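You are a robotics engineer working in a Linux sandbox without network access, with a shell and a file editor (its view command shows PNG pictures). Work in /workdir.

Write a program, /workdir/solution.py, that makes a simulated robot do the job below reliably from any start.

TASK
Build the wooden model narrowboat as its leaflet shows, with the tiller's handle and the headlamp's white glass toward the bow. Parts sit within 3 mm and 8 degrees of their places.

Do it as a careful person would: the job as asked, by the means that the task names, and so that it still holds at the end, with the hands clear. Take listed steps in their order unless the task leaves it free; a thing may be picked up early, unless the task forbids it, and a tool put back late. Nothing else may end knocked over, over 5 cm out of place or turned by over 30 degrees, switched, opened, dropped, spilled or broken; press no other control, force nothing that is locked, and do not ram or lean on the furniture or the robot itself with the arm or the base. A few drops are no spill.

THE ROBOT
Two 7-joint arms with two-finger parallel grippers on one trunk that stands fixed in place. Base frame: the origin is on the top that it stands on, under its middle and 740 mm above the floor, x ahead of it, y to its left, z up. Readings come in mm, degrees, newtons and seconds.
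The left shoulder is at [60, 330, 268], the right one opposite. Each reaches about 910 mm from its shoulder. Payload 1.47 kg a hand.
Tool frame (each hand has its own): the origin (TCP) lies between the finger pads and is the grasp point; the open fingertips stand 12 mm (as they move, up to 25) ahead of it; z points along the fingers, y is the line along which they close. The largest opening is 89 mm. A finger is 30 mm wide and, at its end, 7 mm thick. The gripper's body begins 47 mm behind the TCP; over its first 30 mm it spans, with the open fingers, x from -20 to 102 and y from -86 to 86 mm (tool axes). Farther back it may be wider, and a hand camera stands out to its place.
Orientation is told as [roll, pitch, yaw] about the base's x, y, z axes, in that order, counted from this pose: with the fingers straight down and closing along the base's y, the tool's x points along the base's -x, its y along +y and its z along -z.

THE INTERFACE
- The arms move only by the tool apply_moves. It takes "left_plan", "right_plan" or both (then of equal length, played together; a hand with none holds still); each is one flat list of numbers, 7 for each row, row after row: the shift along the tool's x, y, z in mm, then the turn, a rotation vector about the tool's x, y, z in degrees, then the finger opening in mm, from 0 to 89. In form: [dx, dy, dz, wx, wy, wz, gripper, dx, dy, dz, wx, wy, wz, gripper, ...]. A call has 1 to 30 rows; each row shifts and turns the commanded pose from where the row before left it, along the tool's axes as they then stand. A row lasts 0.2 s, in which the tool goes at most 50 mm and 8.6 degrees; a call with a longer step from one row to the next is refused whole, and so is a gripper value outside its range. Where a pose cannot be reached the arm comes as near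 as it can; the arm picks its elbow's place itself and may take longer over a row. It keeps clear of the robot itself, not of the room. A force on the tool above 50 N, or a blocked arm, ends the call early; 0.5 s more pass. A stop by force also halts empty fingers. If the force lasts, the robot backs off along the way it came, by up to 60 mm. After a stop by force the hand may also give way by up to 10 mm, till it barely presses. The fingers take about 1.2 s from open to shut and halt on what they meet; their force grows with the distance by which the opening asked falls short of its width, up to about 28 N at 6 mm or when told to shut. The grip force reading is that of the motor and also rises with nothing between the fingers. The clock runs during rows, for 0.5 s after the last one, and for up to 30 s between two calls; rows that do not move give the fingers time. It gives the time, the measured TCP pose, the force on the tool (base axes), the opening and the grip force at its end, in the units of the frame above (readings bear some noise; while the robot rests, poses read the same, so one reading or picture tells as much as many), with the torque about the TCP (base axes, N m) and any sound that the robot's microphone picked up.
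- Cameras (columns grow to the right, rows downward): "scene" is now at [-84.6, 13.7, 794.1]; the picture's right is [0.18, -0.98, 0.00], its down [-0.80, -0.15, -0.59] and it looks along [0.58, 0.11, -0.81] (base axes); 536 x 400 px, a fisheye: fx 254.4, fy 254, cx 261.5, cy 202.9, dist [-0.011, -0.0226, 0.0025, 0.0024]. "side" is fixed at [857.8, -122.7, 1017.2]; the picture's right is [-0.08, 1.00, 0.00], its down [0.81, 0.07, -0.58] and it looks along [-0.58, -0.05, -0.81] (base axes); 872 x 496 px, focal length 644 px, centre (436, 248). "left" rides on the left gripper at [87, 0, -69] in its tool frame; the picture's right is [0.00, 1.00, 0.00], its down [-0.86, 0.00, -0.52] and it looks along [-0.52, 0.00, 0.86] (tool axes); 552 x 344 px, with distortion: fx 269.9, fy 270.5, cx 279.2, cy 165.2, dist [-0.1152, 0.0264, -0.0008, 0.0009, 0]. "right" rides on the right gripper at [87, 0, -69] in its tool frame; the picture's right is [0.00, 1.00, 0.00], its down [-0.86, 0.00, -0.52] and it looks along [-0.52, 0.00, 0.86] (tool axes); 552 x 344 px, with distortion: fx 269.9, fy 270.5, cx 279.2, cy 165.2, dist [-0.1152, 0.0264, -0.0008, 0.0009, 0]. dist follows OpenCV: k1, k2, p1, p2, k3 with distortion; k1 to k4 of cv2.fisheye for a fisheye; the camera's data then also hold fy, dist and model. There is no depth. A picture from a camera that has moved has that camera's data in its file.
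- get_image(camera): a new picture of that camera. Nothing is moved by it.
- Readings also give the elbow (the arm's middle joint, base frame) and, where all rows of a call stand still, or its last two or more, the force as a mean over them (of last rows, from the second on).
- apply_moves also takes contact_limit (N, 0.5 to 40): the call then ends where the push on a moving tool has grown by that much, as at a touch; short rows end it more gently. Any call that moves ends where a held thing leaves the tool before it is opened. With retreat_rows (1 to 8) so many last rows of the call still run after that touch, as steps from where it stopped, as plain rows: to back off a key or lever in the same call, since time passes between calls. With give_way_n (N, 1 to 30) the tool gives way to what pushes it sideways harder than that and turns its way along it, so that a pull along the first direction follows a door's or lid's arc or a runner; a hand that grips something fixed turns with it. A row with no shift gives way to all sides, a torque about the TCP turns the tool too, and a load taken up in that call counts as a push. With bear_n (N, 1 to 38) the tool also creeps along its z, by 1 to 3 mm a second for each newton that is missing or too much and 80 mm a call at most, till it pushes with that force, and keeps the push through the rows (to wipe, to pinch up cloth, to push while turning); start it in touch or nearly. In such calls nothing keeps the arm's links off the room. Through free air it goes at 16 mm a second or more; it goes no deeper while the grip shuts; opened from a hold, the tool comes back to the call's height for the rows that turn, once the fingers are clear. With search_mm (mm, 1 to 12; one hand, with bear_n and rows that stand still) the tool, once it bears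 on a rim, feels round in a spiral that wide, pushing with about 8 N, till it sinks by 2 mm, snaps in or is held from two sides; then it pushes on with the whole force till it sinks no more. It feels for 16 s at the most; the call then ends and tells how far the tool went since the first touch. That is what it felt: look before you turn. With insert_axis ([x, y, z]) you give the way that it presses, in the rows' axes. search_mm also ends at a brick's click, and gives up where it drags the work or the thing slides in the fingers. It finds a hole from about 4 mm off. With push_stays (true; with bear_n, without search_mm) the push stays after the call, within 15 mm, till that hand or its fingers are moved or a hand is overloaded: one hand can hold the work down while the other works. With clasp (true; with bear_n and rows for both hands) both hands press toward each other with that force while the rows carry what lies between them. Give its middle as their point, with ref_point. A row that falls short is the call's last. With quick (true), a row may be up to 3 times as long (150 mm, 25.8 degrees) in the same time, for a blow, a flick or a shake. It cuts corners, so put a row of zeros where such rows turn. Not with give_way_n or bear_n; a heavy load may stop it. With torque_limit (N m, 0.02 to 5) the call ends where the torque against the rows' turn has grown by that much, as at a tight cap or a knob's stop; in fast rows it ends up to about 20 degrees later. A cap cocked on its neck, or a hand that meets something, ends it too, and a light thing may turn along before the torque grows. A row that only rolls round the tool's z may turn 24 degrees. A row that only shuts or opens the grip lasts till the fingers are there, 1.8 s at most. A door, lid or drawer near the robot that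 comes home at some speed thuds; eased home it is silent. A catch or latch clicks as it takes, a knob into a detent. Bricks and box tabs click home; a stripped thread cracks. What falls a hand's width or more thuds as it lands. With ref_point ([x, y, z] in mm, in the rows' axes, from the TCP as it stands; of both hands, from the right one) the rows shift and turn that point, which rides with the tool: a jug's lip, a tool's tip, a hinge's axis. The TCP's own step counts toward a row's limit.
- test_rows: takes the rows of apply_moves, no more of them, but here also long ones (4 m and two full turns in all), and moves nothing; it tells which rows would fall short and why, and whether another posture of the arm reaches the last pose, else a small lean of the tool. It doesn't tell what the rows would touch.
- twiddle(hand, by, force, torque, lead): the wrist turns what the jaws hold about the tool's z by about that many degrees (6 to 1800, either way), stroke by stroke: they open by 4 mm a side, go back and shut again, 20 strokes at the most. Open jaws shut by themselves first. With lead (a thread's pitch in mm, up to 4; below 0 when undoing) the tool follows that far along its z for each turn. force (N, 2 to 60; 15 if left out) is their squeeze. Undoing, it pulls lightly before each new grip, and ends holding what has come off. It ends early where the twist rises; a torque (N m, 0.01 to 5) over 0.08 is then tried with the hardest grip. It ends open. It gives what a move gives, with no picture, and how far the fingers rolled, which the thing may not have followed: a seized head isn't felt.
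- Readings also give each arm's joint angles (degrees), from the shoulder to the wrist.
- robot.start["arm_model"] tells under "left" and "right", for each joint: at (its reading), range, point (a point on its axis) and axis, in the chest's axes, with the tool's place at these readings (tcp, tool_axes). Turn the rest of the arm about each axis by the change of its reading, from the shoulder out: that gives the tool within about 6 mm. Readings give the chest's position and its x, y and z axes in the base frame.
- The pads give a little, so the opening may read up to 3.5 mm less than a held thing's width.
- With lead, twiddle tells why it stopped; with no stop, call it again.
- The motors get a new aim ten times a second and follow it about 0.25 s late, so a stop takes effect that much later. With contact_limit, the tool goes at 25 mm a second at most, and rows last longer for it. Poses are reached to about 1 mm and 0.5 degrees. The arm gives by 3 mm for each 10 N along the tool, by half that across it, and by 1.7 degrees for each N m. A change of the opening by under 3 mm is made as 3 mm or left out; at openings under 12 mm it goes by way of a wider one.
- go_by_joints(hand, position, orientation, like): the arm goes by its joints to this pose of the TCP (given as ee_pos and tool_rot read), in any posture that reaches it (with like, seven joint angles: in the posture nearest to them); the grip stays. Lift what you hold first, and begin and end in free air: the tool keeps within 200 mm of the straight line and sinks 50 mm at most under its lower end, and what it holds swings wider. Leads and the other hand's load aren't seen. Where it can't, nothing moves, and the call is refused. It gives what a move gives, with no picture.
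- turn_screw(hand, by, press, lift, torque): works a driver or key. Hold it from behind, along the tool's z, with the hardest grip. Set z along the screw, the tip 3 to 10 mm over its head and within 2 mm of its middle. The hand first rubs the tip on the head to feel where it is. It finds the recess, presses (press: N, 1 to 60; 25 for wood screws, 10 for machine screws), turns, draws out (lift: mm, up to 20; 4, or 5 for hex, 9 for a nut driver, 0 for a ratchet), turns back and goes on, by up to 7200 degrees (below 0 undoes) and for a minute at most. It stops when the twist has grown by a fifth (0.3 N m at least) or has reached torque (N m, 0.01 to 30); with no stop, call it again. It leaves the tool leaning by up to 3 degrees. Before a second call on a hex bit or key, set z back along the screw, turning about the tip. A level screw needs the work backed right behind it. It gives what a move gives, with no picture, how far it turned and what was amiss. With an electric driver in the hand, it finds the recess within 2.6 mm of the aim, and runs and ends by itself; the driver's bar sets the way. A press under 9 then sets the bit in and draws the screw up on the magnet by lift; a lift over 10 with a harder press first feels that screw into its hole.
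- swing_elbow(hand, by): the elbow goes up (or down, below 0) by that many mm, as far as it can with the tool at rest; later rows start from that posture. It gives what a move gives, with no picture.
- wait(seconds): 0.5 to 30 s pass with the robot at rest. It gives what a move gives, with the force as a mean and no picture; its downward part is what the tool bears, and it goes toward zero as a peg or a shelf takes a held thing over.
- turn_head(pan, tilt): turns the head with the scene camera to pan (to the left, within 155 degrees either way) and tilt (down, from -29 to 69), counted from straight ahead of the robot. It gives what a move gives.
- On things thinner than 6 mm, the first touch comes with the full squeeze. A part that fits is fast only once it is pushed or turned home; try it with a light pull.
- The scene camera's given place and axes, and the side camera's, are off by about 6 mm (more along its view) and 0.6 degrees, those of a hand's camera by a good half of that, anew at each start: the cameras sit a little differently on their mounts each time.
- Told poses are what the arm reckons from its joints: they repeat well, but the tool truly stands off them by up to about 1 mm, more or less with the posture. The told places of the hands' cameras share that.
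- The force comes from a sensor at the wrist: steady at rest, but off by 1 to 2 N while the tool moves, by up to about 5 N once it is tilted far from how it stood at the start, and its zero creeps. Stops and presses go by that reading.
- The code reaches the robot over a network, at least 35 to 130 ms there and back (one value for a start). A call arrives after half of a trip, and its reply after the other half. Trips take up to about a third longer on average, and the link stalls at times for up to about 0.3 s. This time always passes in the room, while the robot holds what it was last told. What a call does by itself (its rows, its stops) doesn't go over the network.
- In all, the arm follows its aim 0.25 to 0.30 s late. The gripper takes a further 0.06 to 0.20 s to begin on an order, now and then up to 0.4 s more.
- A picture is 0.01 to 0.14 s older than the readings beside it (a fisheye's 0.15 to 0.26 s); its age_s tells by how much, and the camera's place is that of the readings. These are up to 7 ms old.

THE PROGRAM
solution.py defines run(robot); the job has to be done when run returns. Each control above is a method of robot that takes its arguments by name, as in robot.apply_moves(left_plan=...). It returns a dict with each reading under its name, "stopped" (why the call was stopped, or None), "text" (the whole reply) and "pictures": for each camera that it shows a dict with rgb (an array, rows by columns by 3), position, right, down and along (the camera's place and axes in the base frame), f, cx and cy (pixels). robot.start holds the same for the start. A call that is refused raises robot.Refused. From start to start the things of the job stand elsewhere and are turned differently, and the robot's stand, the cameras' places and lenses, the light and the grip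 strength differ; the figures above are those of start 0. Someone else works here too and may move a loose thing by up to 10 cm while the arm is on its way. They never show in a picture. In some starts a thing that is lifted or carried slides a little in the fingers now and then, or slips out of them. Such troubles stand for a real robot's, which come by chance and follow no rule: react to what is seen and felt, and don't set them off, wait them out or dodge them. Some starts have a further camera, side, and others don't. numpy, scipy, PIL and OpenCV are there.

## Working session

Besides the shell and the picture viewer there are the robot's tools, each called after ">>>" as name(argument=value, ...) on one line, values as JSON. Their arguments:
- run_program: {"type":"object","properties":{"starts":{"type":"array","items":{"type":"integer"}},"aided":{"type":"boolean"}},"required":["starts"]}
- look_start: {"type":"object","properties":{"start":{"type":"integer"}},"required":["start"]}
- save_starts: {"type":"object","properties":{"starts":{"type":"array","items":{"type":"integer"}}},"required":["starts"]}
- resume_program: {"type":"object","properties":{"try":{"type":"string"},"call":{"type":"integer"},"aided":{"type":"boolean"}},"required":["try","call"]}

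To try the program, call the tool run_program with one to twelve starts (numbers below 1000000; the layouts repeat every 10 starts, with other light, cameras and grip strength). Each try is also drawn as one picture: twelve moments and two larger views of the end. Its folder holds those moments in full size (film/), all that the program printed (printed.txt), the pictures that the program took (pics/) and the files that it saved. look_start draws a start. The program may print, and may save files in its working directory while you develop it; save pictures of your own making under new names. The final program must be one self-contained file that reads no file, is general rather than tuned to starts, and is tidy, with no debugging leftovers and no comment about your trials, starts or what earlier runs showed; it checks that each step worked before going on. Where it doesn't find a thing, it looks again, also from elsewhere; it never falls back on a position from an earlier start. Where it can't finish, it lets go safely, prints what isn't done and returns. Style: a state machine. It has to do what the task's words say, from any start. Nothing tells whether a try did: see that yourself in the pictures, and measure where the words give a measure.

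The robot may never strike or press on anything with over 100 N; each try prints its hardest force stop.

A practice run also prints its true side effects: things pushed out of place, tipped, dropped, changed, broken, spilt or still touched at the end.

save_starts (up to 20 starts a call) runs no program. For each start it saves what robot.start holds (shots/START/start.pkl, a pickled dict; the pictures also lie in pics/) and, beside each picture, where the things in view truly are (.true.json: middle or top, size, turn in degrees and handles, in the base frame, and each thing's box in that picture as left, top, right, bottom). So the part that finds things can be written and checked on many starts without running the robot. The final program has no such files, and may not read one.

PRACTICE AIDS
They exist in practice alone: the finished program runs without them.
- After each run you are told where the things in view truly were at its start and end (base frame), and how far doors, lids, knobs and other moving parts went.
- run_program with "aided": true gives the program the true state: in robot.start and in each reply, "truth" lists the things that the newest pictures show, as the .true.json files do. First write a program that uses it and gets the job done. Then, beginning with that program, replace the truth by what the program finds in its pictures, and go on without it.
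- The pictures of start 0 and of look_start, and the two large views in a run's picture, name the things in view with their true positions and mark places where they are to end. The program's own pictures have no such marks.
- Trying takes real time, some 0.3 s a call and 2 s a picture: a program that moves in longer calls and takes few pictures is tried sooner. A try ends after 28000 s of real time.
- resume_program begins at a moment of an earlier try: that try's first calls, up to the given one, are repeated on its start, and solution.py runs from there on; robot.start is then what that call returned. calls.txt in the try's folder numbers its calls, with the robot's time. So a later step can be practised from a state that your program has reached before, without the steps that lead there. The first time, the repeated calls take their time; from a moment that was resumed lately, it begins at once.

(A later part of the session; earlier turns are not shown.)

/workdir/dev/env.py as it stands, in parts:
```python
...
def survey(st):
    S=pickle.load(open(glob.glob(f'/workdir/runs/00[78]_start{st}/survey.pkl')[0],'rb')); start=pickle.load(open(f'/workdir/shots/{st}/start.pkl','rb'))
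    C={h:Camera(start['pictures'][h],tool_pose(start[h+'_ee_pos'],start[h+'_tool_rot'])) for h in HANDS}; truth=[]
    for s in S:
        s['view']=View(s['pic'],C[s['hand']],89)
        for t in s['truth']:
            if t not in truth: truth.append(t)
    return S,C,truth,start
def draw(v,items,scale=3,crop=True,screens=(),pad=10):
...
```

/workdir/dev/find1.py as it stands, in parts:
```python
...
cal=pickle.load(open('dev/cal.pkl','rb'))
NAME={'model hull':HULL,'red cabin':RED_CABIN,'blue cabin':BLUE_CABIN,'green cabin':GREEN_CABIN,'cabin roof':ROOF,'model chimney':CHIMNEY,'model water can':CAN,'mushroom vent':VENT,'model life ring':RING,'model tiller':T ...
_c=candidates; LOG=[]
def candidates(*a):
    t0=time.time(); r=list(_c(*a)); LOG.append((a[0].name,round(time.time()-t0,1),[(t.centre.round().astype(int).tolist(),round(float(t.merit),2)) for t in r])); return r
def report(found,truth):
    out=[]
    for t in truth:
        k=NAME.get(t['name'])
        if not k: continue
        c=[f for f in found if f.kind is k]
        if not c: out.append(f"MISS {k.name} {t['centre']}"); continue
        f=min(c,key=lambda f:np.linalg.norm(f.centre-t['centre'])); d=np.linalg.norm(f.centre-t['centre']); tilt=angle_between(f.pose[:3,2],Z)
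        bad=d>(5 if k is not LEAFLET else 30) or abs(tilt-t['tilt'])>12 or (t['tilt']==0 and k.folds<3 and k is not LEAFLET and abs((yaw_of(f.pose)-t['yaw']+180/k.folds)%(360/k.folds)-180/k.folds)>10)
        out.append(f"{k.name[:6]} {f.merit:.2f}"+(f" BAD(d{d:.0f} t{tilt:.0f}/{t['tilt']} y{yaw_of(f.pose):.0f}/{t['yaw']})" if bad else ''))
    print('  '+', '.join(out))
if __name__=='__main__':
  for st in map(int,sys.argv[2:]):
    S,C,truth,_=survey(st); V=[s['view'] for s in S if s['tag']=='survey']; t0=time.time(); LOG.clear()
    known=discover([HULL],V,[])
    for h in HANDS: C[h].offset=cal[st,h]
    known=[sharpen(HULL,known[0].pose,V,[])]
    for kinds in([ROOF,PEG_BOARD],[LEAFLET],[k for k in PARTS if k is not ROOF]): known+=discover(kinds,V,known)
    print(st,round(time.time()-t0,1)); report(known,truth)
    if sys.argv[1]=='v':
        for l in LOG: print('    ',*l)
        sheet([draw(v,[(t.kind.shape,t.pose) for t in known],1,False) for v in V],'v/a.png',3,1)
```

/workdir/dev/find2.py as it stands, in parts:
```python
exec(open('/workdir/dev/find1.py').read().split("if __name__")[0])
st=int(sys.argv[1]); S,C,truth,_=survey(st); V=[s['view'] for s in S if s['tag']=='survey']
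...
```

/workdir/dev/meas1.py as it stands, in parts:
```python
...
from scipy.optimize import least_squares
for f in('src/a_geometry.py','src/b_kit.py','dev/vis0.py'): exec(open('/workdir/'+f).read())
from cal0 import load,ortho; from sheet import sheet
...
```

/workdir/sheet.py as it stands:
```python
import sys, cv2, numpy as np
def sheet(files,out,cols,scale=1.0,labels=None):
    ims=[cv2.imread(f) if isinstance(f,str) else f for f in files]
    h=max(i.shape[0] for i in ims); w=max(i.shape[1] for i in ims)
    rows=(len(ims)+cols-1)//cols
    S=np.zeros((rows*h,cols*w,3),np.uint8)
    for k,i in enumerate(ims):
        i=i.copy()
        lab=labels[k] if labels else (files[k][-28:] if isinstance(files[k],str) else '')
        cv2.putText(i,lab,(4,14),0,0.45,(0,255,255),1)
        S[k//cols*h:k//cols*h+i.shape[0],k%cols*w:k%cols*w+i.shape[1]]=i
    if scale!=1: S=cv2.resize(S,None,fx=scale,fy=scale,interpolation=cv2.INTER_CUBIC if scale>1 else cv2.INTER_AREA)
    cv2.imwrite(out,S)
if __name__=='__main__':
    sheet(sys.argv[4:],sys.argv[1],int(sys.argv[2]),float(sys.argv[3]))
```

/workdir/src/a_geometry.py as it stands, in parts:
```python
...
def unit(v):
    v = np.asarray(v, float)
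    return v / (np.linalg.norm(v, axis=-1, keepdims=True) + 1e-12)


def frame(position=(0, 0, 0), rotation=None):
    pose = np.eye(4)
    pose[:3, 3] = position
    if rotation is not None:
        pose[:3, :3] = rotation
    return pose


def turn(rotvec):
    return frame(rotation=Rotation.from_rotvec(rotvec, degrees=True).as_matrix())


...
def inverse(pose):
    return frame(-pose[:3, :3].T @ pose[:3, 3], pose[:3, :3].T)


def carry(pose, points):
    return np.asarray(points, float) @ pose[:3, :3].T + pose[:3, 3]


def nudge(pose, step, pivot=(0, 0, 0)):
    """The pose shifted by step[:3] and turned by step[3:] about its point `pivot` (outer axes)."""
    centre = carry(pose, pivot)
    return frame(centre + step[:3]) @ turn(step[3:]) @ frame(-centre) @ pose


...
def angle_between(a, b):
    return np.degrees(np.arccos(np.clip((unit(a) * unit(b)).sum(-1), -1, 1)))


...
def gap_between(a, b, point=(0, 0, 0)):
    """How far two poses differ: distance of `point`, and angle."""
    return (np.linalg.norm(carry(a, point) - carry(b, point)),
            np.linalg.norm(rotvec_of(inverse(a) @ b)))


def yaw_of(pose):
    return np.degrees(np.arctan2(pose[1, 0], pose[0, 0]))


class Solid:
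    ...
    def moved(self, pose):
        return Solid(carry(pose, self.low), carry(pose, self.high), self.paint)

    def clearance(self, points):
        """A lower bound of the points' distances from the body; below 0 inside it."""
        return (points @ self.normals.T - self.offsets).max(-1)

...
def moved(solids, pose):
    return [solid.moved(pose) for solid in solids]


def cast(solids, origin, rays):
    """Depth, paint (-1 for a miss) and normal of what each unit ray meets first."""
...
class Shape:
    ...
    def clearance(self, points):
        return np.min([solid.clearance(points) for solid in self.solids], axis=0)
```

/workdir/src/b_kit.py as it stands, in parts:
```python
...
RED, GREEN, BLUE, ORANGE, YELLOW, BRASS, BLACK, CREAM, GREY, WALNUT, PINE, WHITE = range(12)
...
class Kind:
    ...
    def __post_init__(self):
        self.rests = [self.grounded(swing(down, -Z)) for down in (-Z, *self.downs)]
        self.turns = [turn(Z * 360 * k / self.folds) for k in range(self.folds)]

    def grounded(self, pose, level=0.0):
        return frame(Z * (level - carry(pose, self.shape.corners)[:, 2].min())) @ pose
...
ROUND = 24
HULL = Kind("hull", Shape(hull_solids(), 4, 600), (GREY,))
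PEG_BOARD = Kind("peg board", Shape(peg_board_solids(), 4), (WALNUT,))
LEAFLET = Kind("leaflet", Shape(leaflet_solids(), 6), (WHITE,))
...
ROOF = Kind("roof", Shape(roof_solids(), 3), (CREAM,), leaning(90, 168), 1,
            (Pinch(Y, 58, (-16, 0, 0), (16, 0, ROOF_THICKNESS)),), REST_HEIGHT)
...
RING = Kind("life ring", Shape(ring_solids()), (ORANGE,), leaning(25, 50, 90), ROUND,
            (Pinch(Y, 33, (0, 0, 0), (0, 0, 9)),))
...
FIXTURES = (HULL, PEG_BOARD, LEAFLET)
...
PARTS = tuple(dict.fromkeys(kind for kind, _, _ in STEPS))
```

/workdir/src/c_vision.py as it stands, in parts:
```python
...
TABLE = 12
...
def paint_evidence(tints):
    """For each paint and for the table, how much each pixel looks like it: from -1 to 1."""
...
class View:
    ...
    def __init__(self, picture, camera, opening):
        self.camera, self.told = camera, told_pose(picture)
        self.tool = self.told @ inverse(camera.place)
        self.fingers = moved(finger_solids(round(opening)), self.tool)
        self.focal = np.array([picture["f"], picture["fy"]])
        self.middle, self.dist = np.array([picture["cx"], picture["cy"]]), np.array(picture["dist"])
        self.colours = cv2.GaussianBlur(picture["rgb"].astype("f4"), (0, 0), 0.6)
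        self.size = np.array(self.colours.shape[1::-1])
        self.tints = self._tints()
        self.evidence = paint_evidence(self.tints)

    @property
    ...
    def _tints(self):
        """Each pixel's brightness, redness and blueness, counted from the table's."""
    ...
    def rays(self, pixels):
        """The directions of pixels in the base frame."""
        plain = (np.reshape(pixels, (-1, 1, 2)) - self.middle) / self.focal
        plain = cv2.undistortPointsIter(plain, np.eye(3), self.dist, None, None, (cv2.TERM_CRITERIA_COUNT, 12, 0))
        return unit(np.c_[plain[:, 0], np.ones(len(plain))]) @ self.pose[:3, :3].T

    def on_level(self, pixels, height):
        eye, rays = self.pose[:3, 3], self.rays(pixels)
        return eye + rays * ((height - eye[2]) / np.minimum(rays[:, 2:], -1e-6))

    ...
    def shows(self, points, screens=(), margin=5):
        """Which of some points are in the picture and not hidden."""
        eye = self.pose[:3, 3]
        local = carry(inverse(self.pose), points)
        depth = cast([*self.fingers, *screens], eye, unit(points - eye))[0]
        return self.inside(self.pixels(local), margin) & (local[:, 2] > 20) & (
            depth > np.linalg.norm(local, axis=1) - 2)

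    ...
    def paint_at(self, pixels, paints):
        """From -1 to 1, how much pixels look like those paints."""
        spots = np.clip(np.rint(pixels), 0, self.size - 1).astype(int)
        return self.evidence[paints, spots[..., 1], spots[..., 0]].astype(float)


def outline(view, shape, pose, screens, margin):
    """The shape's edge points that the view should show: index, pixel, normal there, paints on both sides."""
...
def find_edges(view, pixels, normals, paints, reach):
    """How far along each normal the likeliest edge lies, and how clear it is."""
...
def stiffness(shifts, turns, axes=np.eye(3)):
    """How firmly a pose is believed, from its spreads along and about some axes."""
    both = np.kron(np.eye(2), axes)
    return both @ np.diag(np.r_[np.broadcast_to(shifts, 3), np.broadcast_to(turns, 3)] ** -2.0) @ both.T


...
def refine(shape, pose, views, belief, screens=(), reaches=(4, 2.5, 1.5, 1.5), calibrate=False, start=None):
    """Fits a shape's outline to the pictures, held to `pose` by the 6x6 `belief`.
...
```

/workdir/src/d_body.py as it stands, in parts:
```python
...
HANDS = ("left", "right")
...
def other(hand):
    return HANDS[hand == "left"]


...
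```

View /workdir/v/a.png

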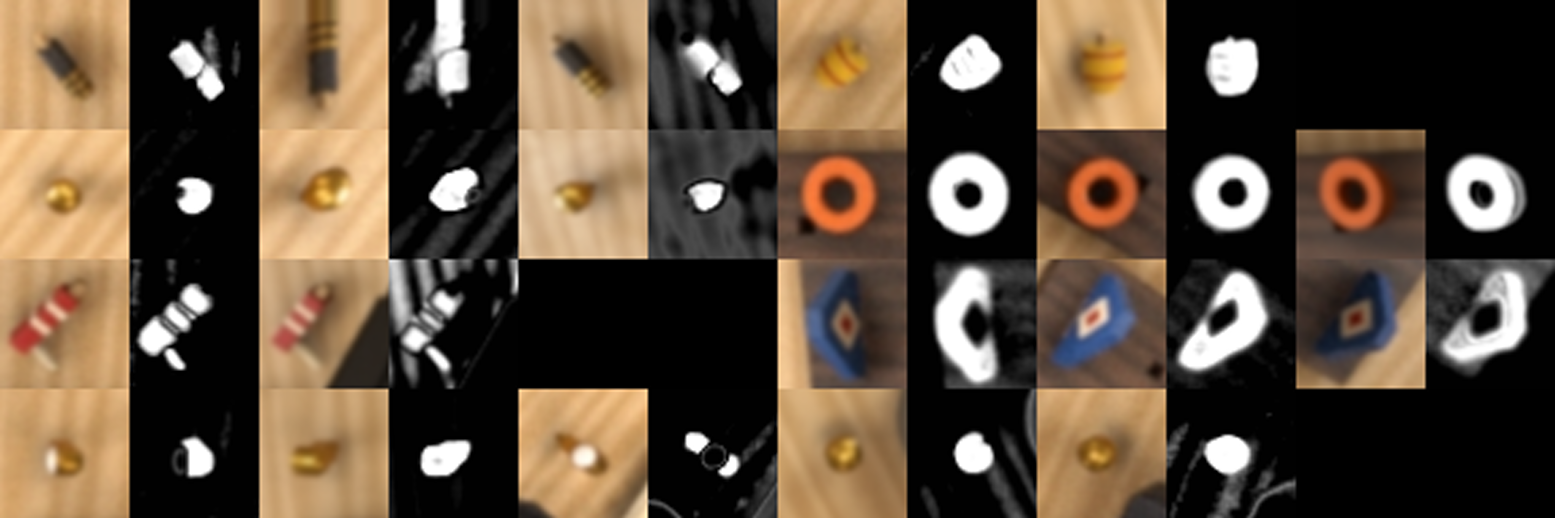

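```bash
cd /workdir
cat > src/c_vision2.py <<'E'


# ---------------------------------------------------------------- finding things

CLOSE_RANGE = 250.0  # small parts can be told apart up to this distance


class Thing:
    """One thing of a kind, where it is believed to be."""

    def __init__(self, kind, pose, merit=0.0):
        if kind is RING and pose[2, 2] < 0:
            pose = nudge(pose, np.r_[0, 0, 0, 180 * pose[:3, 0]], kind.shape.centre)
        if kind.folds == ROUND:
            up = pose[2, :3]
            pose = pose @ turn(Z * np.degrees(np.arctan2(up[1], up[0])))
        self.kind, self.pose, self.merit = kind, pose, merit
        self.solids = moved(kind.shape.solids, pose)
        self.centre = carry(pose, kind.shape.centre)

    def overlaps(self, other):
        return any((a.kind.shape.clearance(carry(inverse(a.pose) @ b.pose, b.kind.shape.skin)) < 0).mean() > 0.22
                   for a, b in ((self, other), (other, self))) or np.linalg.norm(self.centre - other.centre) < 9


def solids_of(things):
    return [solid for thing in things for solid in thing.solids]


def cover(view, outlines):
    """The pixels within the convex outlines of some sets of points, and just round them."""
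    mask, seen = np.zeros(view.size[::-1], np.uint8), inverse(view.pose)
    for points in outlines:
        local = carry(seen, points)
        if (local[:, 2] > 20).sum() > 2:
            pixels = np.clip(view.pixels(local[local[:, 2] > 20]), -2000, 2000)
            cv2.fillConvexPoly(mask, cv2.convexHull(np.rint(pixels).astype(np.int32)), 1)
    return cv2.dilate(mask, np.ones((5, 5))) > 0


class Remainder:
    """What a view shows besides the fingers and the things that are known."""

    def __init__(self, view, known):
        self.view, self.evidence = view, view.evidence.astype("f4")
        self.ground = self.evidence[TABLE] > 0
        for thing in known:
            covered = cover(view, [carry(thing.pose, thing.kind.shape.edge)])
            plain = [BLACK, WALNUT, CREAM, WHITE, GREY, *np.unique(thing.kind.shape.skin_paint)]
            for paint in plain if thing.kind in (HULL, PEG_BOARD, ROOF) else range(TABLE):
                np.minimum(self.evidence[paint], -0.2, out=self.evidence[paint], where=covered)
            self.ground |= covered
        self.evidence[:, cover(view, [solid.corners for solid in view.fingers])] = 0
        self.evidence[:, [0, -1]] = self.evidence[:, :, [0, -1]] = 0

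    def painted(self, kind):
        speck = np.ones((2, 2) if kind.small else (5, 5))
        mask = (self.evidence[list(kind.keys)].max(0) > 0.5).astype(np.uint8)
        return cv2.morphologyEx(cv2.morphologyEx(mask, cv2.MORPH_OPEN, speck), cv2.MORPH_CLOSE, np.ones((5, 5)))

    def patches(self, kind):
        """For each patch that could be a thing of that kind: how well its size fits, its pixel, and its place."""
        view, shape = self.view, kind.shape
        count, labels, stats, middles = cv2.connectedComponentsWithStats(self.painted(kind))
        if count == 1:
            return
        spots = view.on_level(middles[1:], shape.centre[2] if kind in FIXTURES else 12)
        areas = stats[1:, 4] * (np.linalg.norm(spots - view.pose[:3, 3], axis=1) / view.focal[0]) ** 2
        share = areas / (shape.skin_area * np.isin(shape.skin_paint, kind.keys).sum() / 4)
        near = (spots[:, 0] > -80) & (spots[:, 0] < 680) & (abs(spots[:, 1]) < 700)
        for k in np.flatnonzero(near & (share > 0.15) & (share < 6)):
            patch = (labels == k + 1).astype(np.uint8)
            around = cv2.dilate(patch, np.ones((13, 13))) > cv2.dilate(patch, np.ones((5, 5)))
            if self.ground[around].mean() > 0.25:
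                yield min(share[k], 1 / share[k]), middles[k + 1], spots[k]

    def score(self, shape, rotations, places):
        """How well the shape's paints match in each of many poses, in mm2."""
        view, step = self.view, slice(None, None, len(shape.skin) // 110 + 1)
        seen = inverse(view.pose)
        rotations = (seen[:3, :3] @ rotations).transpose(0, 2, 1)
        points = shape.skin[step] @ rotations + carry(seen, places)[:, None]
        facing = -(shape.skin_normal[step] @ (rotations @ unit(points.mean(1))[:, :, None]))[..., 0]
        spots = np.clip(view.pixels(points.astype("f4")) + 0.5, 0, view.size - 1).astype(int)
        likeness = self.evidence[shape.skin_paint[step], spots[..., 1], spots[..., 0]]
        return (np.maximum(facing, 0) * likeness).sum(1) * shape.skin_area * step.step


def rough_poses(kind, remainders, starts):
    """The best poses near some starting ones, sought by sliding and turning them on their level."""
    shape, random = kind.shape, np.random.default_rng(0)
    headings = np.arange(0, 360 / (2 if kind.folds == 2 else 1), 30)
    starts = [nudge(start, np.r_[0, 0, 0, Z * heading], shape.centre) for start in starts
              for heading in (headings[:1] if kind.folds == ROUND and abs(start[2, 2]) > 0.99 else headings)]
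    rotations = np.array([start[:3, :3] for start in starts])
    centres = np.array([carry(start, shape.centre) for start in starts])
    for size in (1, 0.7, 0.5, 0.35, 0.22, 0.14, 0.08):
        steps = random.normal(0, size, (len(centres), 16, 3)) * [shape.radius / 3, shape.radius / 3, 14]
        steps[:, 0] = 0
        spins = Rotation.from_rotvec(steps.reshape(-1, 3) * Z, degrees=True).as_matrix().reshape(-1, 16, 3, 3)
        tried, middles = spins @ rotations[:, None], centres[:, None] + steps * [1, 1, 0]
        places = (middles - tried @ shape.centre).reshape(-1, 3)
        scores = sum(part.score(shape, tried.reshape(-1, 3, 3), places) for part in remainders).reshape(-1, 16)
        rows = np.argsort(-scores.max(1))[:max(16, int(0.75 * len(scores)))]
        best = rows, scores[rows].argmax(1)
        rotations, centres, scores = tried[best], middles[best], scores[best]
    poses = []
    for rotation, centre, score in zip(rotations, centres, scores):
        pose = frame(centre - rotation @ shape.centre, rotation)
        if score > max(0, 0.7 * scores[0]) and all(difference(kind, pose, other)[1] > 24 for other in poses):
            poses.append(pose)
    return poses[:7 if kind.small else 3]


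def difference(kind, a, b):
    """Distance and angle between two poses of a kind, as far as they can be told apart."""
    apart = gap_between(a, b, kind.shape.centre)[0]
    if kind.folds == ROUND:
        angle = angle_between(a[:3, 2], b[:3, 2])
        return apart, min(angle, 180 - angle) if kind is RING else angle
    return apart, min(gap_between(a @ spin, b)[1] for spin in kind.turns)


def merit_of(shape, pose, views, screens):
    """From 0 to 1, how well the pictures bear a pose out: by its edges, its paints, and what lies round it."""
    edges, spill, paints = [], [], []
    for view in views:
        index, pixels, normals, sides = outline(view, shape, pose, screens, 2.5)
        if len(index) < 6:
            continue
        shift, clear = find_edges(view, pixels, normals, sides, 2)
        telling = (sides[0] != sides[1]) & (sides != PINE).all(0)
        edges += list(((clear > 0.1) * np.exp(-0.5 * (shift / 0.9) ** 2))[telling])
        outside = pixels + np.where(sides[0] < 0, -4, 4)[:, None] * normals
        spill += list(view.paint_at(outside, sides.max(0))[telling & (sides.min(0) < 0)] > 0.5)
        skin = carry(pose, shape.skin)
        facing = (unit(view.pose[:3, 3] - skin) * (shape.skin_normal @ pose[:3, :3].T)).sum(1) > 0.3
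        bare = facing & (shape.skin_paint != PINE) & view.shows(skin, screens, 2)
        paints += list(view.paint_at(view.pixels(carry(inverse(view.pose), skin[bare])), shape.skin_paint[bare]))
    if min(len(edges), len(spill), len(paints)) < 10:
        return 0.0
    return np.mean(edges) * (1 - 0.7 * np.mean(spill)) * np.clip(0.5 + 0.6 * np.mean(paints), 0, 1)


def seeing(views, kind, pose, most=3):
    """The views that show most of a thing, nearest first."""
    points = carry(pose, kind.shape.skin[::len(kind.shape.skin) // 24])
    shares = [view.shows(points).mean() for view in views]
    ranks = [np.linalg.norm(view.pose[:3, 3] - points.mean(0)) / (share + 0.01) for view, share in zip(views, shares)]
    return [views[k] for k in np.argsort(ranks) if shares[k] > (0.4 if kind.small else 0.2)][:most]


def sharpen(kind, pose, views, screens):
    """The thing near a rough pose, fitted to its edges."""
    belief = stiffness((8, 8, 1.5), (6, 6, 12) if kind.small else (0.7, 0.7, 5))
    pose = refine(kind.shape, pose, views, belief, screens, (8, 5, 3, 2, 1.5)).pose
    return Thing(kind, pose, merit_of(kind.shape, pose, views, screens))


def sightings(kind, remainders):
    """Each patch of a kind's paints once, the likeliest first: its view, its pixel and its place."""
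    patches = [(fit, part.view, pixel, spot) for part in remainders for fit, pixel, spot in part.patches(kind)]
    kept = []
    for _, view, pixel, spot in sorted(patches, key=lambda patch: -patch[0]):
        if all(np.linalg.norm(spot - other) > kind.shape.radius for _, _, other in kept):
            kept.append((view, pixel, spot))
    return kept


def explain(kind, view, pixel, remainders, screens):
    """The thing of that kind that best explains the patch at a pixel, or None."""
    eye, ray = view.pose[:3, 3], view.rays(pixel)[0]
    rests = kind.rests + ([frame(Z * kind.perch)] if kind.perch else [])
    depth, _, normal = cast(screens, eye, ray[None])
    if normal[0, 2] > 0.9 and kind not in FIXTURES:
        rests += [frame(Z * (eye + depth[0] * ray)[2]) @ rest for rest in [*kind.rests, np.eye(4)]]
    centres = [carry(rest, kind.shape.centre) for rest in rests]
    starts = [frame(view.on_level(pixel, centre[2])[0] - centre) @ rest for rest, centre in zip(rests, centres)]
    views = list(dict.fromkeys([view] + seeing([part.view for part in remainders], kind, starts[0])))[:3]
    poses = rough_poses(kind, [part for part in remainders if part.view in views], starts)
    return max((sharpen(kind, pose, views, screens) for pose in poses), key=lambda thing: thing.merit, default=None)


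def discover(kinds, views, known, near=None):
    """The things of some kinds that the views show besides those known; each patch goes to the kind it fits best."""
    remainders, screens, offers = [Remainder(view, known) for view in views], solids_of(known), []
    for kind in kinds:
        places = [place for place in sightings(kind, remainders)
                  if near is None or np.linalg.norm(place[2] - near) < 20 + kind.shape.radius]
        for view, pixel, _ in places[:4]:
            thing = explain(kind, view, pixel, remainders, screens)
            if thing and thing.merit > 0.3:
                offers.append(thing)
                if thing.merit > 0.5 and not kind.small:
                    break
    found = []
    for thing in sorted(offers, key=lambda offer: -offer.merit):
        wanted = sum(other.kind is thing.kind for other in found) < thing.kind.count
        if wanted and not any(thing.overlaps(other) for other in found + known):
            found.append(thing)
    return found
E
python3 - <<'E'
s=open('src/b_kit.py').read()
s=s.replace('''        self.turns = [turn(Z * 360 * k / self.folds) for k in range(self.folds)]
''','''        self.turns = [turn(Z * 360 * k / self.folds) for k in range(self.folds)]
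        self.small = self.shape.radius < 38
''')
open('src/b_kit.py','w').write(s)
s=open('src/c_vision.py').read()
s=s.replace('''        self.focal = np.array([picture["f"], picture["fy"]])
        self.middle, self.dist = np.array([picture["cx"], picture["cy"]]), np.array(picture["dist"])
''','''        self.focal = np.array([picture["f"], picture["fy"]], "f4")
        self.middle, self.dist = np.array([picture["cx"], picture["cy"]], "f4"), np.array(picture["dist"], "f4")
''').replace("plain = (np.reshape(pixels, (-1, 1, 2)) - self.middle) / self.focal","plain = (np.reshape(pixels, (-1, 1, 2)).astype(float) - self.middle) / self.focal")
s=s.replace('''        self.tints = self._tints()
        self.evidence = paint_evidence(self.tints)
''','''        self.evidence = paint_evidence(self._tints())
''')
open('src/c_vision.py','w').write(s)
s=open('dev/find1.py').read()
s=s.replace(s[s.index('_c=candidates'):s.index('def report')],'''_c=explain; LOG=[]
def explain(*a):
    t0=time.time(); t=_c(*a); LOG.append((a[0].name,round(time.time()-t0,1),t and (t.centre.round().astype(int).tolist(),round(float(angle_between(t.pose[:3,2],Z))),round(yaw_of(t.pose)),round(float(t.merit),2)))); return t
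''')
s=s[:s.index("if __name__")]+'''if __name__=='__main__':
  print([(k.name,round(k.shape.radius),len(k.shape.edge),len(k.shape.skin)) for k in PARTS+FIXTURES])
  for st in map(int,sys.argv[2:]):
    S,C,truth,_=survey(st); V=[s['view'] for s in S if s['tag']=='survey']; t0=time.time(); LOG.clear()
    known=discover([LEAFLET],V[:4],[]); known+=discover([HULL],V[:4],known)
    for h in HANDS: C[h].offset=cal[st,h]
    known[1]=sharpen(HULL,known[1].pose,seeing(V,HULL,known[1].pose),[])
    known+=discover([PEG_BOARD]+[k for k in PARTS if not k.small],V,known)
    print(st,round(time.time()-t0,1)); report(known,[t for t in truth if t['name'] in NAME and not NAME[t['name']].small])
    R=[Remainder(v,known) for v in V]; spots=[]
    for k in PARTS:
        if k.small:
            P=[p[2] for p in sightings(k,R)]; T=[np.array(t['centre']) for t in truth if NAME.get(t['name']) is k]
            for t in T:
                d=min([np.linalg.norm((p-t)[:2]) for p in P]+[999])
                if d>15: print('   far',k.name,t,round(d))
            spots+=[p for p in P if all(np.linalg.norm(p-q)>25 for q in spots)]
    print('   false',[p[:2].round().astype(int).tolist() for p in spots if all(np.linalg.norm((p-t['centre'])[:2])>30 for t in truth if t['name'] in NAME and NAME[t['name']].small)])
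    if sys.argv[1]=='v':
        for l in LOG: print('    ',*l)
        sheet([draw(v,[(t.kind.shape,t.pose) for t in known],1,False) for v in V],'v/a.png',3,1)
'''
open('dev/find1.py','w').write(s)
E
python3 dev/find1.py q 10 11 12 13 14 > v/o1.txt & python3 dev/find1.py q 15 16 17 18 19 | tail -n +2; wait; cat v/o1.txt
```

```text
[('red cabin', 49, 364, 393), ('blue cabin', 41, 272, 398), ('green cabin', 69, 444, 399), ('roof', 126, 1364, 339), ('chimney', 23, 824, 210), ('water can', 17, 1064, 151), ('life ring', 17, 1080, 200), ('vent', 12, 584, 208), ('tiller', 34, 688, 281), ('headlamp', 19, 580, 287), ('bow board', 30, 494, 275), ('hull', 217, 1946, 352), ('peg board', 126, 508, 394), ('leaflet', 258, 484, 400)]Traceback (most recent call last):
  File "/workdir/dev/find1.py", line 24, in <module>
    known[1]=sharpen(HULL,known[1].pose,seeing(V,HULL,known[1].pose),[])
                          ~~~~~^^^
IndexError: list index out of range
Traceback (most recent call last):
  File "/workdir/dev/find1.py", line 24, in <module>
    known[1]=sharpen(HULL,known[1].pose,seeing(V,HULL,known[1].pose),[])
                          ~~~~~^^^
IndexError: list index out of range
```

```bash
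cd /workdir && cat > dev/find3.py <<'E'
exec(open('/workdir/dev/find1.py').read().split("if __name__")[0])
for st in (10,15):
    S,C,truth,_=survey(st); V=[s['view'] for s in S if s['tag']=='survey']; LOG.clear()
    known=discover([LEAFLET],V[:4],[]); known+=discover([HULL],V[:4],known)
    for l in LOG: print('    ',*l)
    print([(t['name'],t['centre'],t['yaw']) for t in truth if NAME.get(t['name']) in (HULL,LEAFLET)])
E
python3 dev/find3.py
```

```text
     leaflet 0.1 ([555, -216, 129], 0, -84, 0.25)
     hull 0.2 ([-287, 277, 25], 0, 164, 0.32)
     hull 0.5 ([209, -77, 26], 1, -77, 0.5)
[('model hull', [210.0, -70.0, 26.0], -77.0), ('model boat leaflet', [535.0, -63.0, 133.0], -91.0)]
     leaflet 0.1 ([573, 164, 129], 0, -16, 0.22)
     leaflet 0.1 ([520, 26, 128], 1, 30, 0.18)
     hull 0.2 ([247, 152, 26], 1, 88, 0.24)
     hull 0.5 ([559, 182, 26], 0, 52, 0.14)
     hull 0.5 ([246, 111, 30], 2, -93, 0.43)
     hull 0.0 None
[('model hull', [245.0, 113.0, 26.0], -93.0), ('model boat leaflet', [528.0, 140.0, 133.0], -89.0)]
```

```bash
cd /workdir && python3 - <<'E'
s=open('src/c_vision2.py').read()
old=s[s.index("    for size in (1, 0.7, 0.5"):s.index("    poses = []\n")]
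new='''    brood = 48 if kind in FIXTURES else 16
    for size in (1.3, 1.3, 1, 0.7, 0.7)[3 * (brood < 48):] + (0.5, 0.35, 0.22, 0.14, 0.08):
        steps = random.normal(0, size, (len(centres), brood, 3)) * [shape.radius / 3, shape.radius / 3, 14]
        steps[:, 0] = 0
        spins = Rotation.from_rotvec(steps.reshape(-1, 3) * Z, degrees=True).as_matrix().reshape(-1, brood, 3, 3)
        tried, middles = spins @ rotations[:, None], centres[:, None] + steps * [1, 1, 0]
        places = (middles - tried @ shape.centre).reshape(-1, 3)
        scores = sum(part.score(shape, tried.reshape(-1, 3, 3), places) for part in remainders).reshape(-1, brood)
        scores[~on_table(middles)] = -np.inf
        rows = np.argsort(-scores.max(1))[:max(16, int(0.75 * len(scores)))]
        best = rows, scores[rows].argmax(1)
        rotations, centres, scores = tried[best], middles[best], scores[best]
'''
s=s.replace(old,new).replace("(1.3, 1.3, 1, 0.7, 0.7)[3 * (brood < 48):] + (0.5, 0.35, 0.22, 0.14, 0.08)","(1.3, 1.3, 0.7) * (kind in FIXTURES) + (1, 0.7, 0.5, 0.35, 0.22, 0.14, 0.08)")
s=s.replace('''        near = (spots[:, 0] > -80) & (spots[:, 0] < 680) & (abs(spots[:, 1]) < 700)
        for k in np.flatnonzero(near & (share''','''        for k in np.flatnonzero(on_table(spots) & (share''')
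s=s.replace('''def cover(view''','''def on_table(points):
    """Whether points lie over the part of the table that the arms can work on."""
    return (points[..., 0] > -80) & (points[..., 0] < 680) & (abs(points[..., 1]) < 700)


def cover(view''')
s=s.replace('''    views = list(dict.fromkeys([view] + seeing([part.view for part in remainders], kind, starts[0])))[:3]
    poses = rough_poses(kind, [part for part in remainders if part.view in views], starts)
    return max((sharpen(kind, pose, views, screens) for pose in poses), key=lambda thing: thing.merit, default=None)
''','''    views = [part.view for part in remainders]
    near = [view] + seeing(views, kind, starts[0])
    things = [sharpen(kind, pose, seeing(views, kind, pose) or [view], screens)
              for pose in rough_poses(kind, [part for part in remainders if part.view in near], starts)]
    return max(things, key=lambda thing: thing.merit, default=None)
''')
open('src/c_vision2.py','w').write(s)
E
python3 dev/find1.py q 10 11 12 13 14 > v/o1.txt & python3 dev/find1.py q 15 16 17 18 19 | tail -n +2; wait; tail -n +2 v/o1.txt
```

```text
Traceback (most recent call last):
  File "/workdir/dev/find1.py", line 24, in <module>
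    known[1]=sharpen(HULL,known[1].pose,seeing(V,HULL,known[1].pose),[])
                          ~~~~~^^^
IndexError: list index out of range
Traceback (most recent call last):
  File "/workdir/dev/find1.py", line 24, in <module>
    known[1]=sharpen(HULL,known[1].pose,seeing(V,HULL,known[1].pose),[])
                          ~~~~~^^^
IndexError: list index out of range
```

```bash
cd /workdir && cat > dev/find3.py <<'E'
exec(open('/workdir/dev/find1.py').read().split("if __name__")[0])
ims=[]
for st in (10,15):
    S,C,truth,_=survey(st); V=[s['view'] for s in S if s['tag']=='survey']; LOG.clear()
    known=discover([LEAFLET],V[:4],[]); known+=discover([HULL],V[:4],known)
    for l in LOG: print('    ',*l)
    print([(t['name'],t['centre'],t['yaw']) for t in truth if NAME.get(t['name']) in (HULL,LEAFLET)])
    for v in V[:2]:
        R=Remainder(v,[]); ims+=[v.colours[::-1,::-1,::-1].astype('u1'),(R.evidence[[WHITE,GREY,TABLE]].transpose(1,2,0)*127+128).astype('u1')[::-1,::-1]]
        print(list(R.patches(LEAFLET)))
sheet(ims,'v/a.png',4,.7)
E
python3 dev/find3.py
```

```text
     leaflet 0.2 ([611, -260, 129], 0, -69, 0.26)
     hull 0.6 ([69, 20, 26], 0, -3, 0.08)
     hull 0.7 ([209, -77, 24], 1, -77, 0.5)
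     hull 0.4 ([516, -285, 25], 1, -90, 0.27)
     hull 0.3 ([224, -127, 30], 0, 101, 0.31)
[('model hull', [210.0, -70.0, 26.0], -77.0), ('model boat leaflet', [535.0, -63.0, 133.0], -91.0)]
[(np.float64(0.2479861310471011), array([135.6 ,  50.51]), array([220.62,   3.49, 133.  ])), (np.float64(0.3426421920395813), array([ 46.7 , 261.78]), array([ 437.57, -134.02,  133.  ])), (np.float64(0.2615743847115524), array([231.1 , 286.08]), array([458.23,  78.45, 133.  ]))]
[]
     leaflet 0.2 ([574, 166, 129], 0, -20, 0.25)
     leaflet 0.2 ([571, 159, 129], 0, -19, 0.26)
     hull 0.3 None
     hull 0.8 ([550, 151, 25], 1, 123, 0.09)
     hull 0.8 ([246, 111, 30], 2, -93, 0.43)
     hull 0.3 ([267, -124, 25], 1, -76, 0.13)
[('model hull', [245.0, 113.0, 26.0], -93.0), ('model boat leaflet', [528.0, 140.0, 133.0], -89.0)]
[(np.float64(0.20271691332628505), array([ 21.26, 233.56]), array([ 404.26, -156.95,  133.  ])), (np.float64(0.4670509663193026), array([278.91, 282.38]), array([454.68, 130.21, 133.  ]))]
[(np.float64(0.19680063300245387), array([ 63.91, 173.96]), array([272.95, 263.11, 133.  ])), (np.float64(0.19635462538719858), array([225.92, 294.49]), array([468.89, 341.2 , 133.  ]))]
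```

View /workdir/v/a.png

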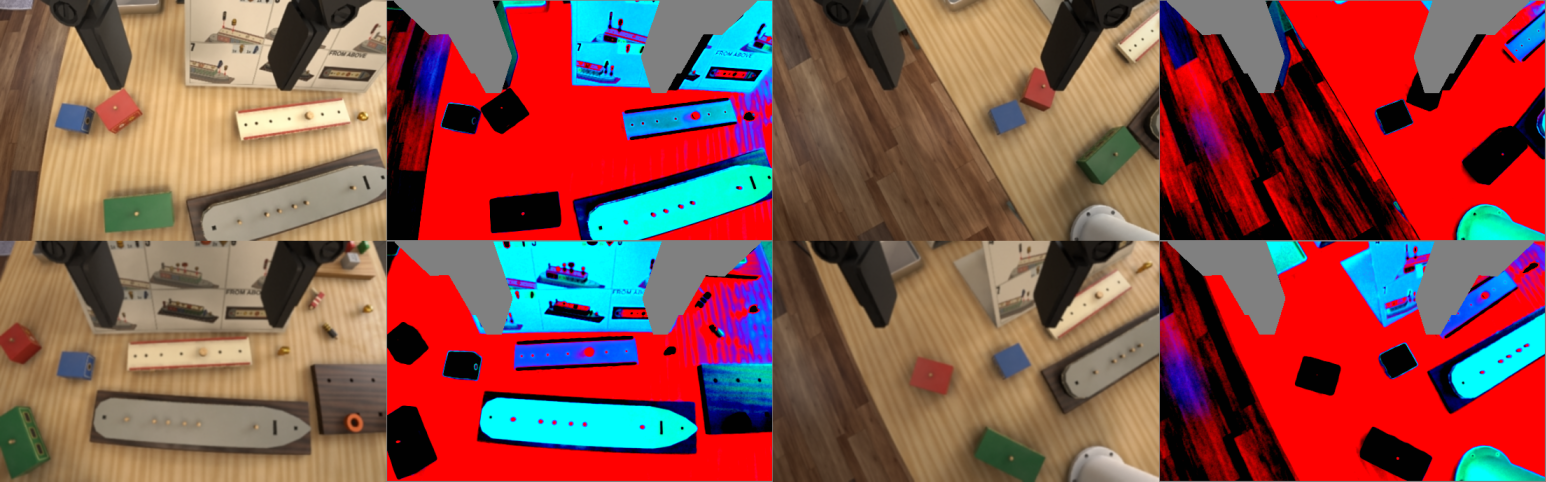

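```bash
cd /workdir && python3 - <<'E'
s=open('dev/find1.py').read()
s=s.replace("known=discover([LEAFLET],V[:4],[]); known+=discover([HULL],V[:4],known)","known=discover([HULL],V[:4],[]); print(st,'first hull',[(t.centre.round(),round(yaw_of(t.pose)),round(float(t.merit),2)) for t in known])")
s=s.replace("known[1]=sharpen(HULL,known[1].pose,seeing(V,HULL,known[1].pose),[])","known[0]=sharpen(HULL,known[0].pose,seeing(V,HULL,known[0].pose),[]); known+=discover([LEAFLET],V,known)")
open('dev/find1.py','w').write(s)
E
python3 dev/find1.py q 10 11 12 13 14 > v/o1.txt & python3 dev/find1.py q 15 16 17 18 19 | tail -n +2; wait; tail -n +2 v/o1.txt
```

```text
15 first hull [(array([246., 111.,  30.]), -93, 0.43)]
15 5.4
  hull 0.82, red ca 0.90, blue c 0.86, green  0.89, roof 0.76 BAD(d5 t1/0 y-87/-87.0), leafle 0.78, peg bo 0.76 BAD(d2 t0/0 y90/-90.0)
   false [[112, 378], [8, -410], [83, 661], [-75, 316], [668, 645], [88, 390], [624, -280], [382, -398], [183, -407], [-72, 478], [-48, -410], [265, -397], [407, -402], [594, -257], [352, -399], [374, 262], [623, -223], [680, -198], [598, -295], [637, -309], [356, 97], [357, 146], [408, 177], [413, 135], [355, 173], [360, 73], [680, -114], [416, 62], [411, 110], [34, 658], [52, 258], [384, -201], [-33, -296], [421, -337], [384, -132], [78, -224], [464, -79], [-37, 343], [430, -375], [486, -318], [565, -65], [439, -296], [483, -178], [483, 339], [47, -265], [467, -390], [111, -378], [16, -376], [665, 439]]
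16 first hull []
10 first hull [(array([209., -77.,  24.]), -77, 0.5)]
10 4.9
  hull 0.65, red ca 0.90, blue c 0.92, green  0.93, roof 0.77, leafle 0.76, peg bo 0.76 BAD(d0 t0/0 y89/-91.0)
   false [[678, -455], [115, 373], [210, 457], [633, 459], [312, -595], [593, -515], [25, 34], [39, -595], [74, 385], [366, -595], [-5, 340], [387, 447], [-22, 41], [677, 169], [673, 218], [-14, -595], [560, 453], [602, -398], [409, -138], [396, -44], [346, -85], [402, -81], [339, -37], [330, 4], [665, -332], [680, -395], [258, -595], [268, -556], [448, -393], [72, -278], [443, -302], [348, 158], [43, 254], [404, 26], [388, 82], [80, 226], [457, -580], [384, 125], [447, -500], [41, -260], [474, -545], [433, -345], [-36, 343], [546, 136], [526, -524], [561, -270], [481, -266], [667, 328], [30, -316], [87, 264], [493, -504], [110, -377], [666, 264]]
11 first hull [(array([202.,  79.,  27.]), -90, 0.55)]
11 3.9
  hull 0.65, red ca 0.90, blue c 0.80, green  0.76, roof 0.72 BAD(d5 t0/0 y87/87.0), leafle 0.70, peg bo 0.80
   false [[628, -340], [458, -452], [88, 609], [12, -35], [629, -298], [514, -452], [115, 373], [538, -309], [621, -257], [585, -342], [342, -453], [581, -236], [576, -285], [533, -468], [587, -448], [581, -208], [617, -60], [634, 286], [15, 31], [634, -162], [-17, 41], [410, -452], [203, -450], [356, 1], [125, -454], [543, -267], [548, -228], [646, -250], [545, -153], [586, -162], [297, 113], [299, 140], [352, 107], [354, 191], [345, 31], [299, 198], [287, 7], [299, 181], [351, 137], [52, -267], [332, -284], [441, -99], [654, -324], [652, 315], [381, -320], [-39, 346], [27, 247], [332, -180], [526, -78], [406, -145], [83, 273], [-32, -268], [23, 377], [467, 326], [333, -221], [610, 413], [69, -185], [70, -400], [650, -208]]
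12 first hull [(array([ 264., -148.,   27.]), -90, 0.56)]
12 4.1
  hull 0.53 BAD(d55 t0/0 y-91/-91.0), red ca 0.81, blue c 0.97, green  0.90, roof 0.88, leafle 0.71, peg bo 0.87
   false [[664, 215], [677, -456], [84, 391], [110, 380], [37, -598], [416, 449], [307, 96], [-66, -53], [226, 97], [211, 456], [-23, 311], [675, 357], [592, -493], [678, -484], [573, 695], [20, 32], [0, 347], [18, -44], [-29, 42], [381, -67], [86, 524], [680, 465], [-75, -473], [616, -337], [666, -334], [352, -57], [352, -21], [353, -39], [407, -15], [408, -34], [346, 40], [361, -114], [-76, -582], [-75, 265], [370, -181], [440, -394], [448, -543], [544, -263], [-37, 347], [31, 248], [458, -581], [426, -101], [82, 230], [514, -524], [439, -501], [46, -262], [-18, -302], [477, -267], [413, -256], [552, 154], [78, -223], [416, 42], [20, -375], [112, -292], [192, -541], [664, 283], [664, 332], [266, 120], [257, -534]]
13 first hull [(array([241.,  17.,  26.]), -90, 0.5)]
13 5.8
  hull 0.63, red ca 0.61, blue c 0.82, green  0.75, roof 0.72, leafle 0.43 BAD(d38 t2/0 y-1/-92.0), peg bo 0.85
   false [[-79, 337], [79, 388], [-77, -222], [460, 243], [16, -496], [676, -394], [587, -366], [107, 377], [591, -264], [622, -245], [642, -279], [-78, 436], [-37, -47], [-77, 290], [354, -498], [402, -498], [15, 34], [89, 574], [285, -498], [-15, 39], [231, -497], [619, -273], [110, -497], [81, -497], [544, -498], [438, -499], [385, 37], [333, 13], [337, -37], [396, -35], [327, 34], [388, 19], [377, 93], [324, 87], [456, -318], [49, -267], [41, 253], [479, -486], [658, 379], [-22, 304], [679, -472], [-20, -304], [433, -371], [-40, 352], [515, -323], [483, -181], [37, -382], [79, -226], [384, -313], [83, 267], [125, -146], [384, -185]]
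14 first hull [(array([257.,  28.,  26.]), -90, 0.63)]
14 4.2
  hull 0.83, red ca 0.82, blue c 0.96, green  0.87, roof 0.77 BAD(d6 t0/0 y-86/-86.0), MISS leaflet [547.0, 44.0, 133.0], peg bo 0.88
   false [[79, 390], [468, 254], [571, 255], [667, -216], [-79, 276], [27, -498], [108, 379], [567, 164], [678, -390], [369, -499], [-65, -55], [470, 195], [176, 539], [25, 33], [463, -499], [636, -306], [150, -498], [91, 576], [-23, 309], [621, -270], [634, -369], [293, -499], [593, -250], [593, -323], [235, -499], [471, 223], [394, 25], [-72, 440], [-46, -499], [621, -236], [425, 23], [366, 67], [420, 82], [413, 170], [368, -1], [624, -344], [261, -499], [94, -498], [32, -252], [486, -485], [662, 381], [469, -315], [312, -377], [-18, -307], [428, -82], [-35, 348], [609, -376], [347, -350], [543, -173], [345, -304], [455, -277], [388, -308], [442, -351], [90, 268], [77, -220], [17, -375], [39, 253], [-43, -331], [456, 153], [164, -449]]Traceback (most recent call last):
  File "/workdir/dev/find1.py", line 24, in <module>
    known[0]=sharpen(HULL,known[0].pose,seeing(V,HULL,known[0].pose),[]); known+=discover([LEAFLET],V,known)
                          ~~~~~^^^
IndexError: list index out of range
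```

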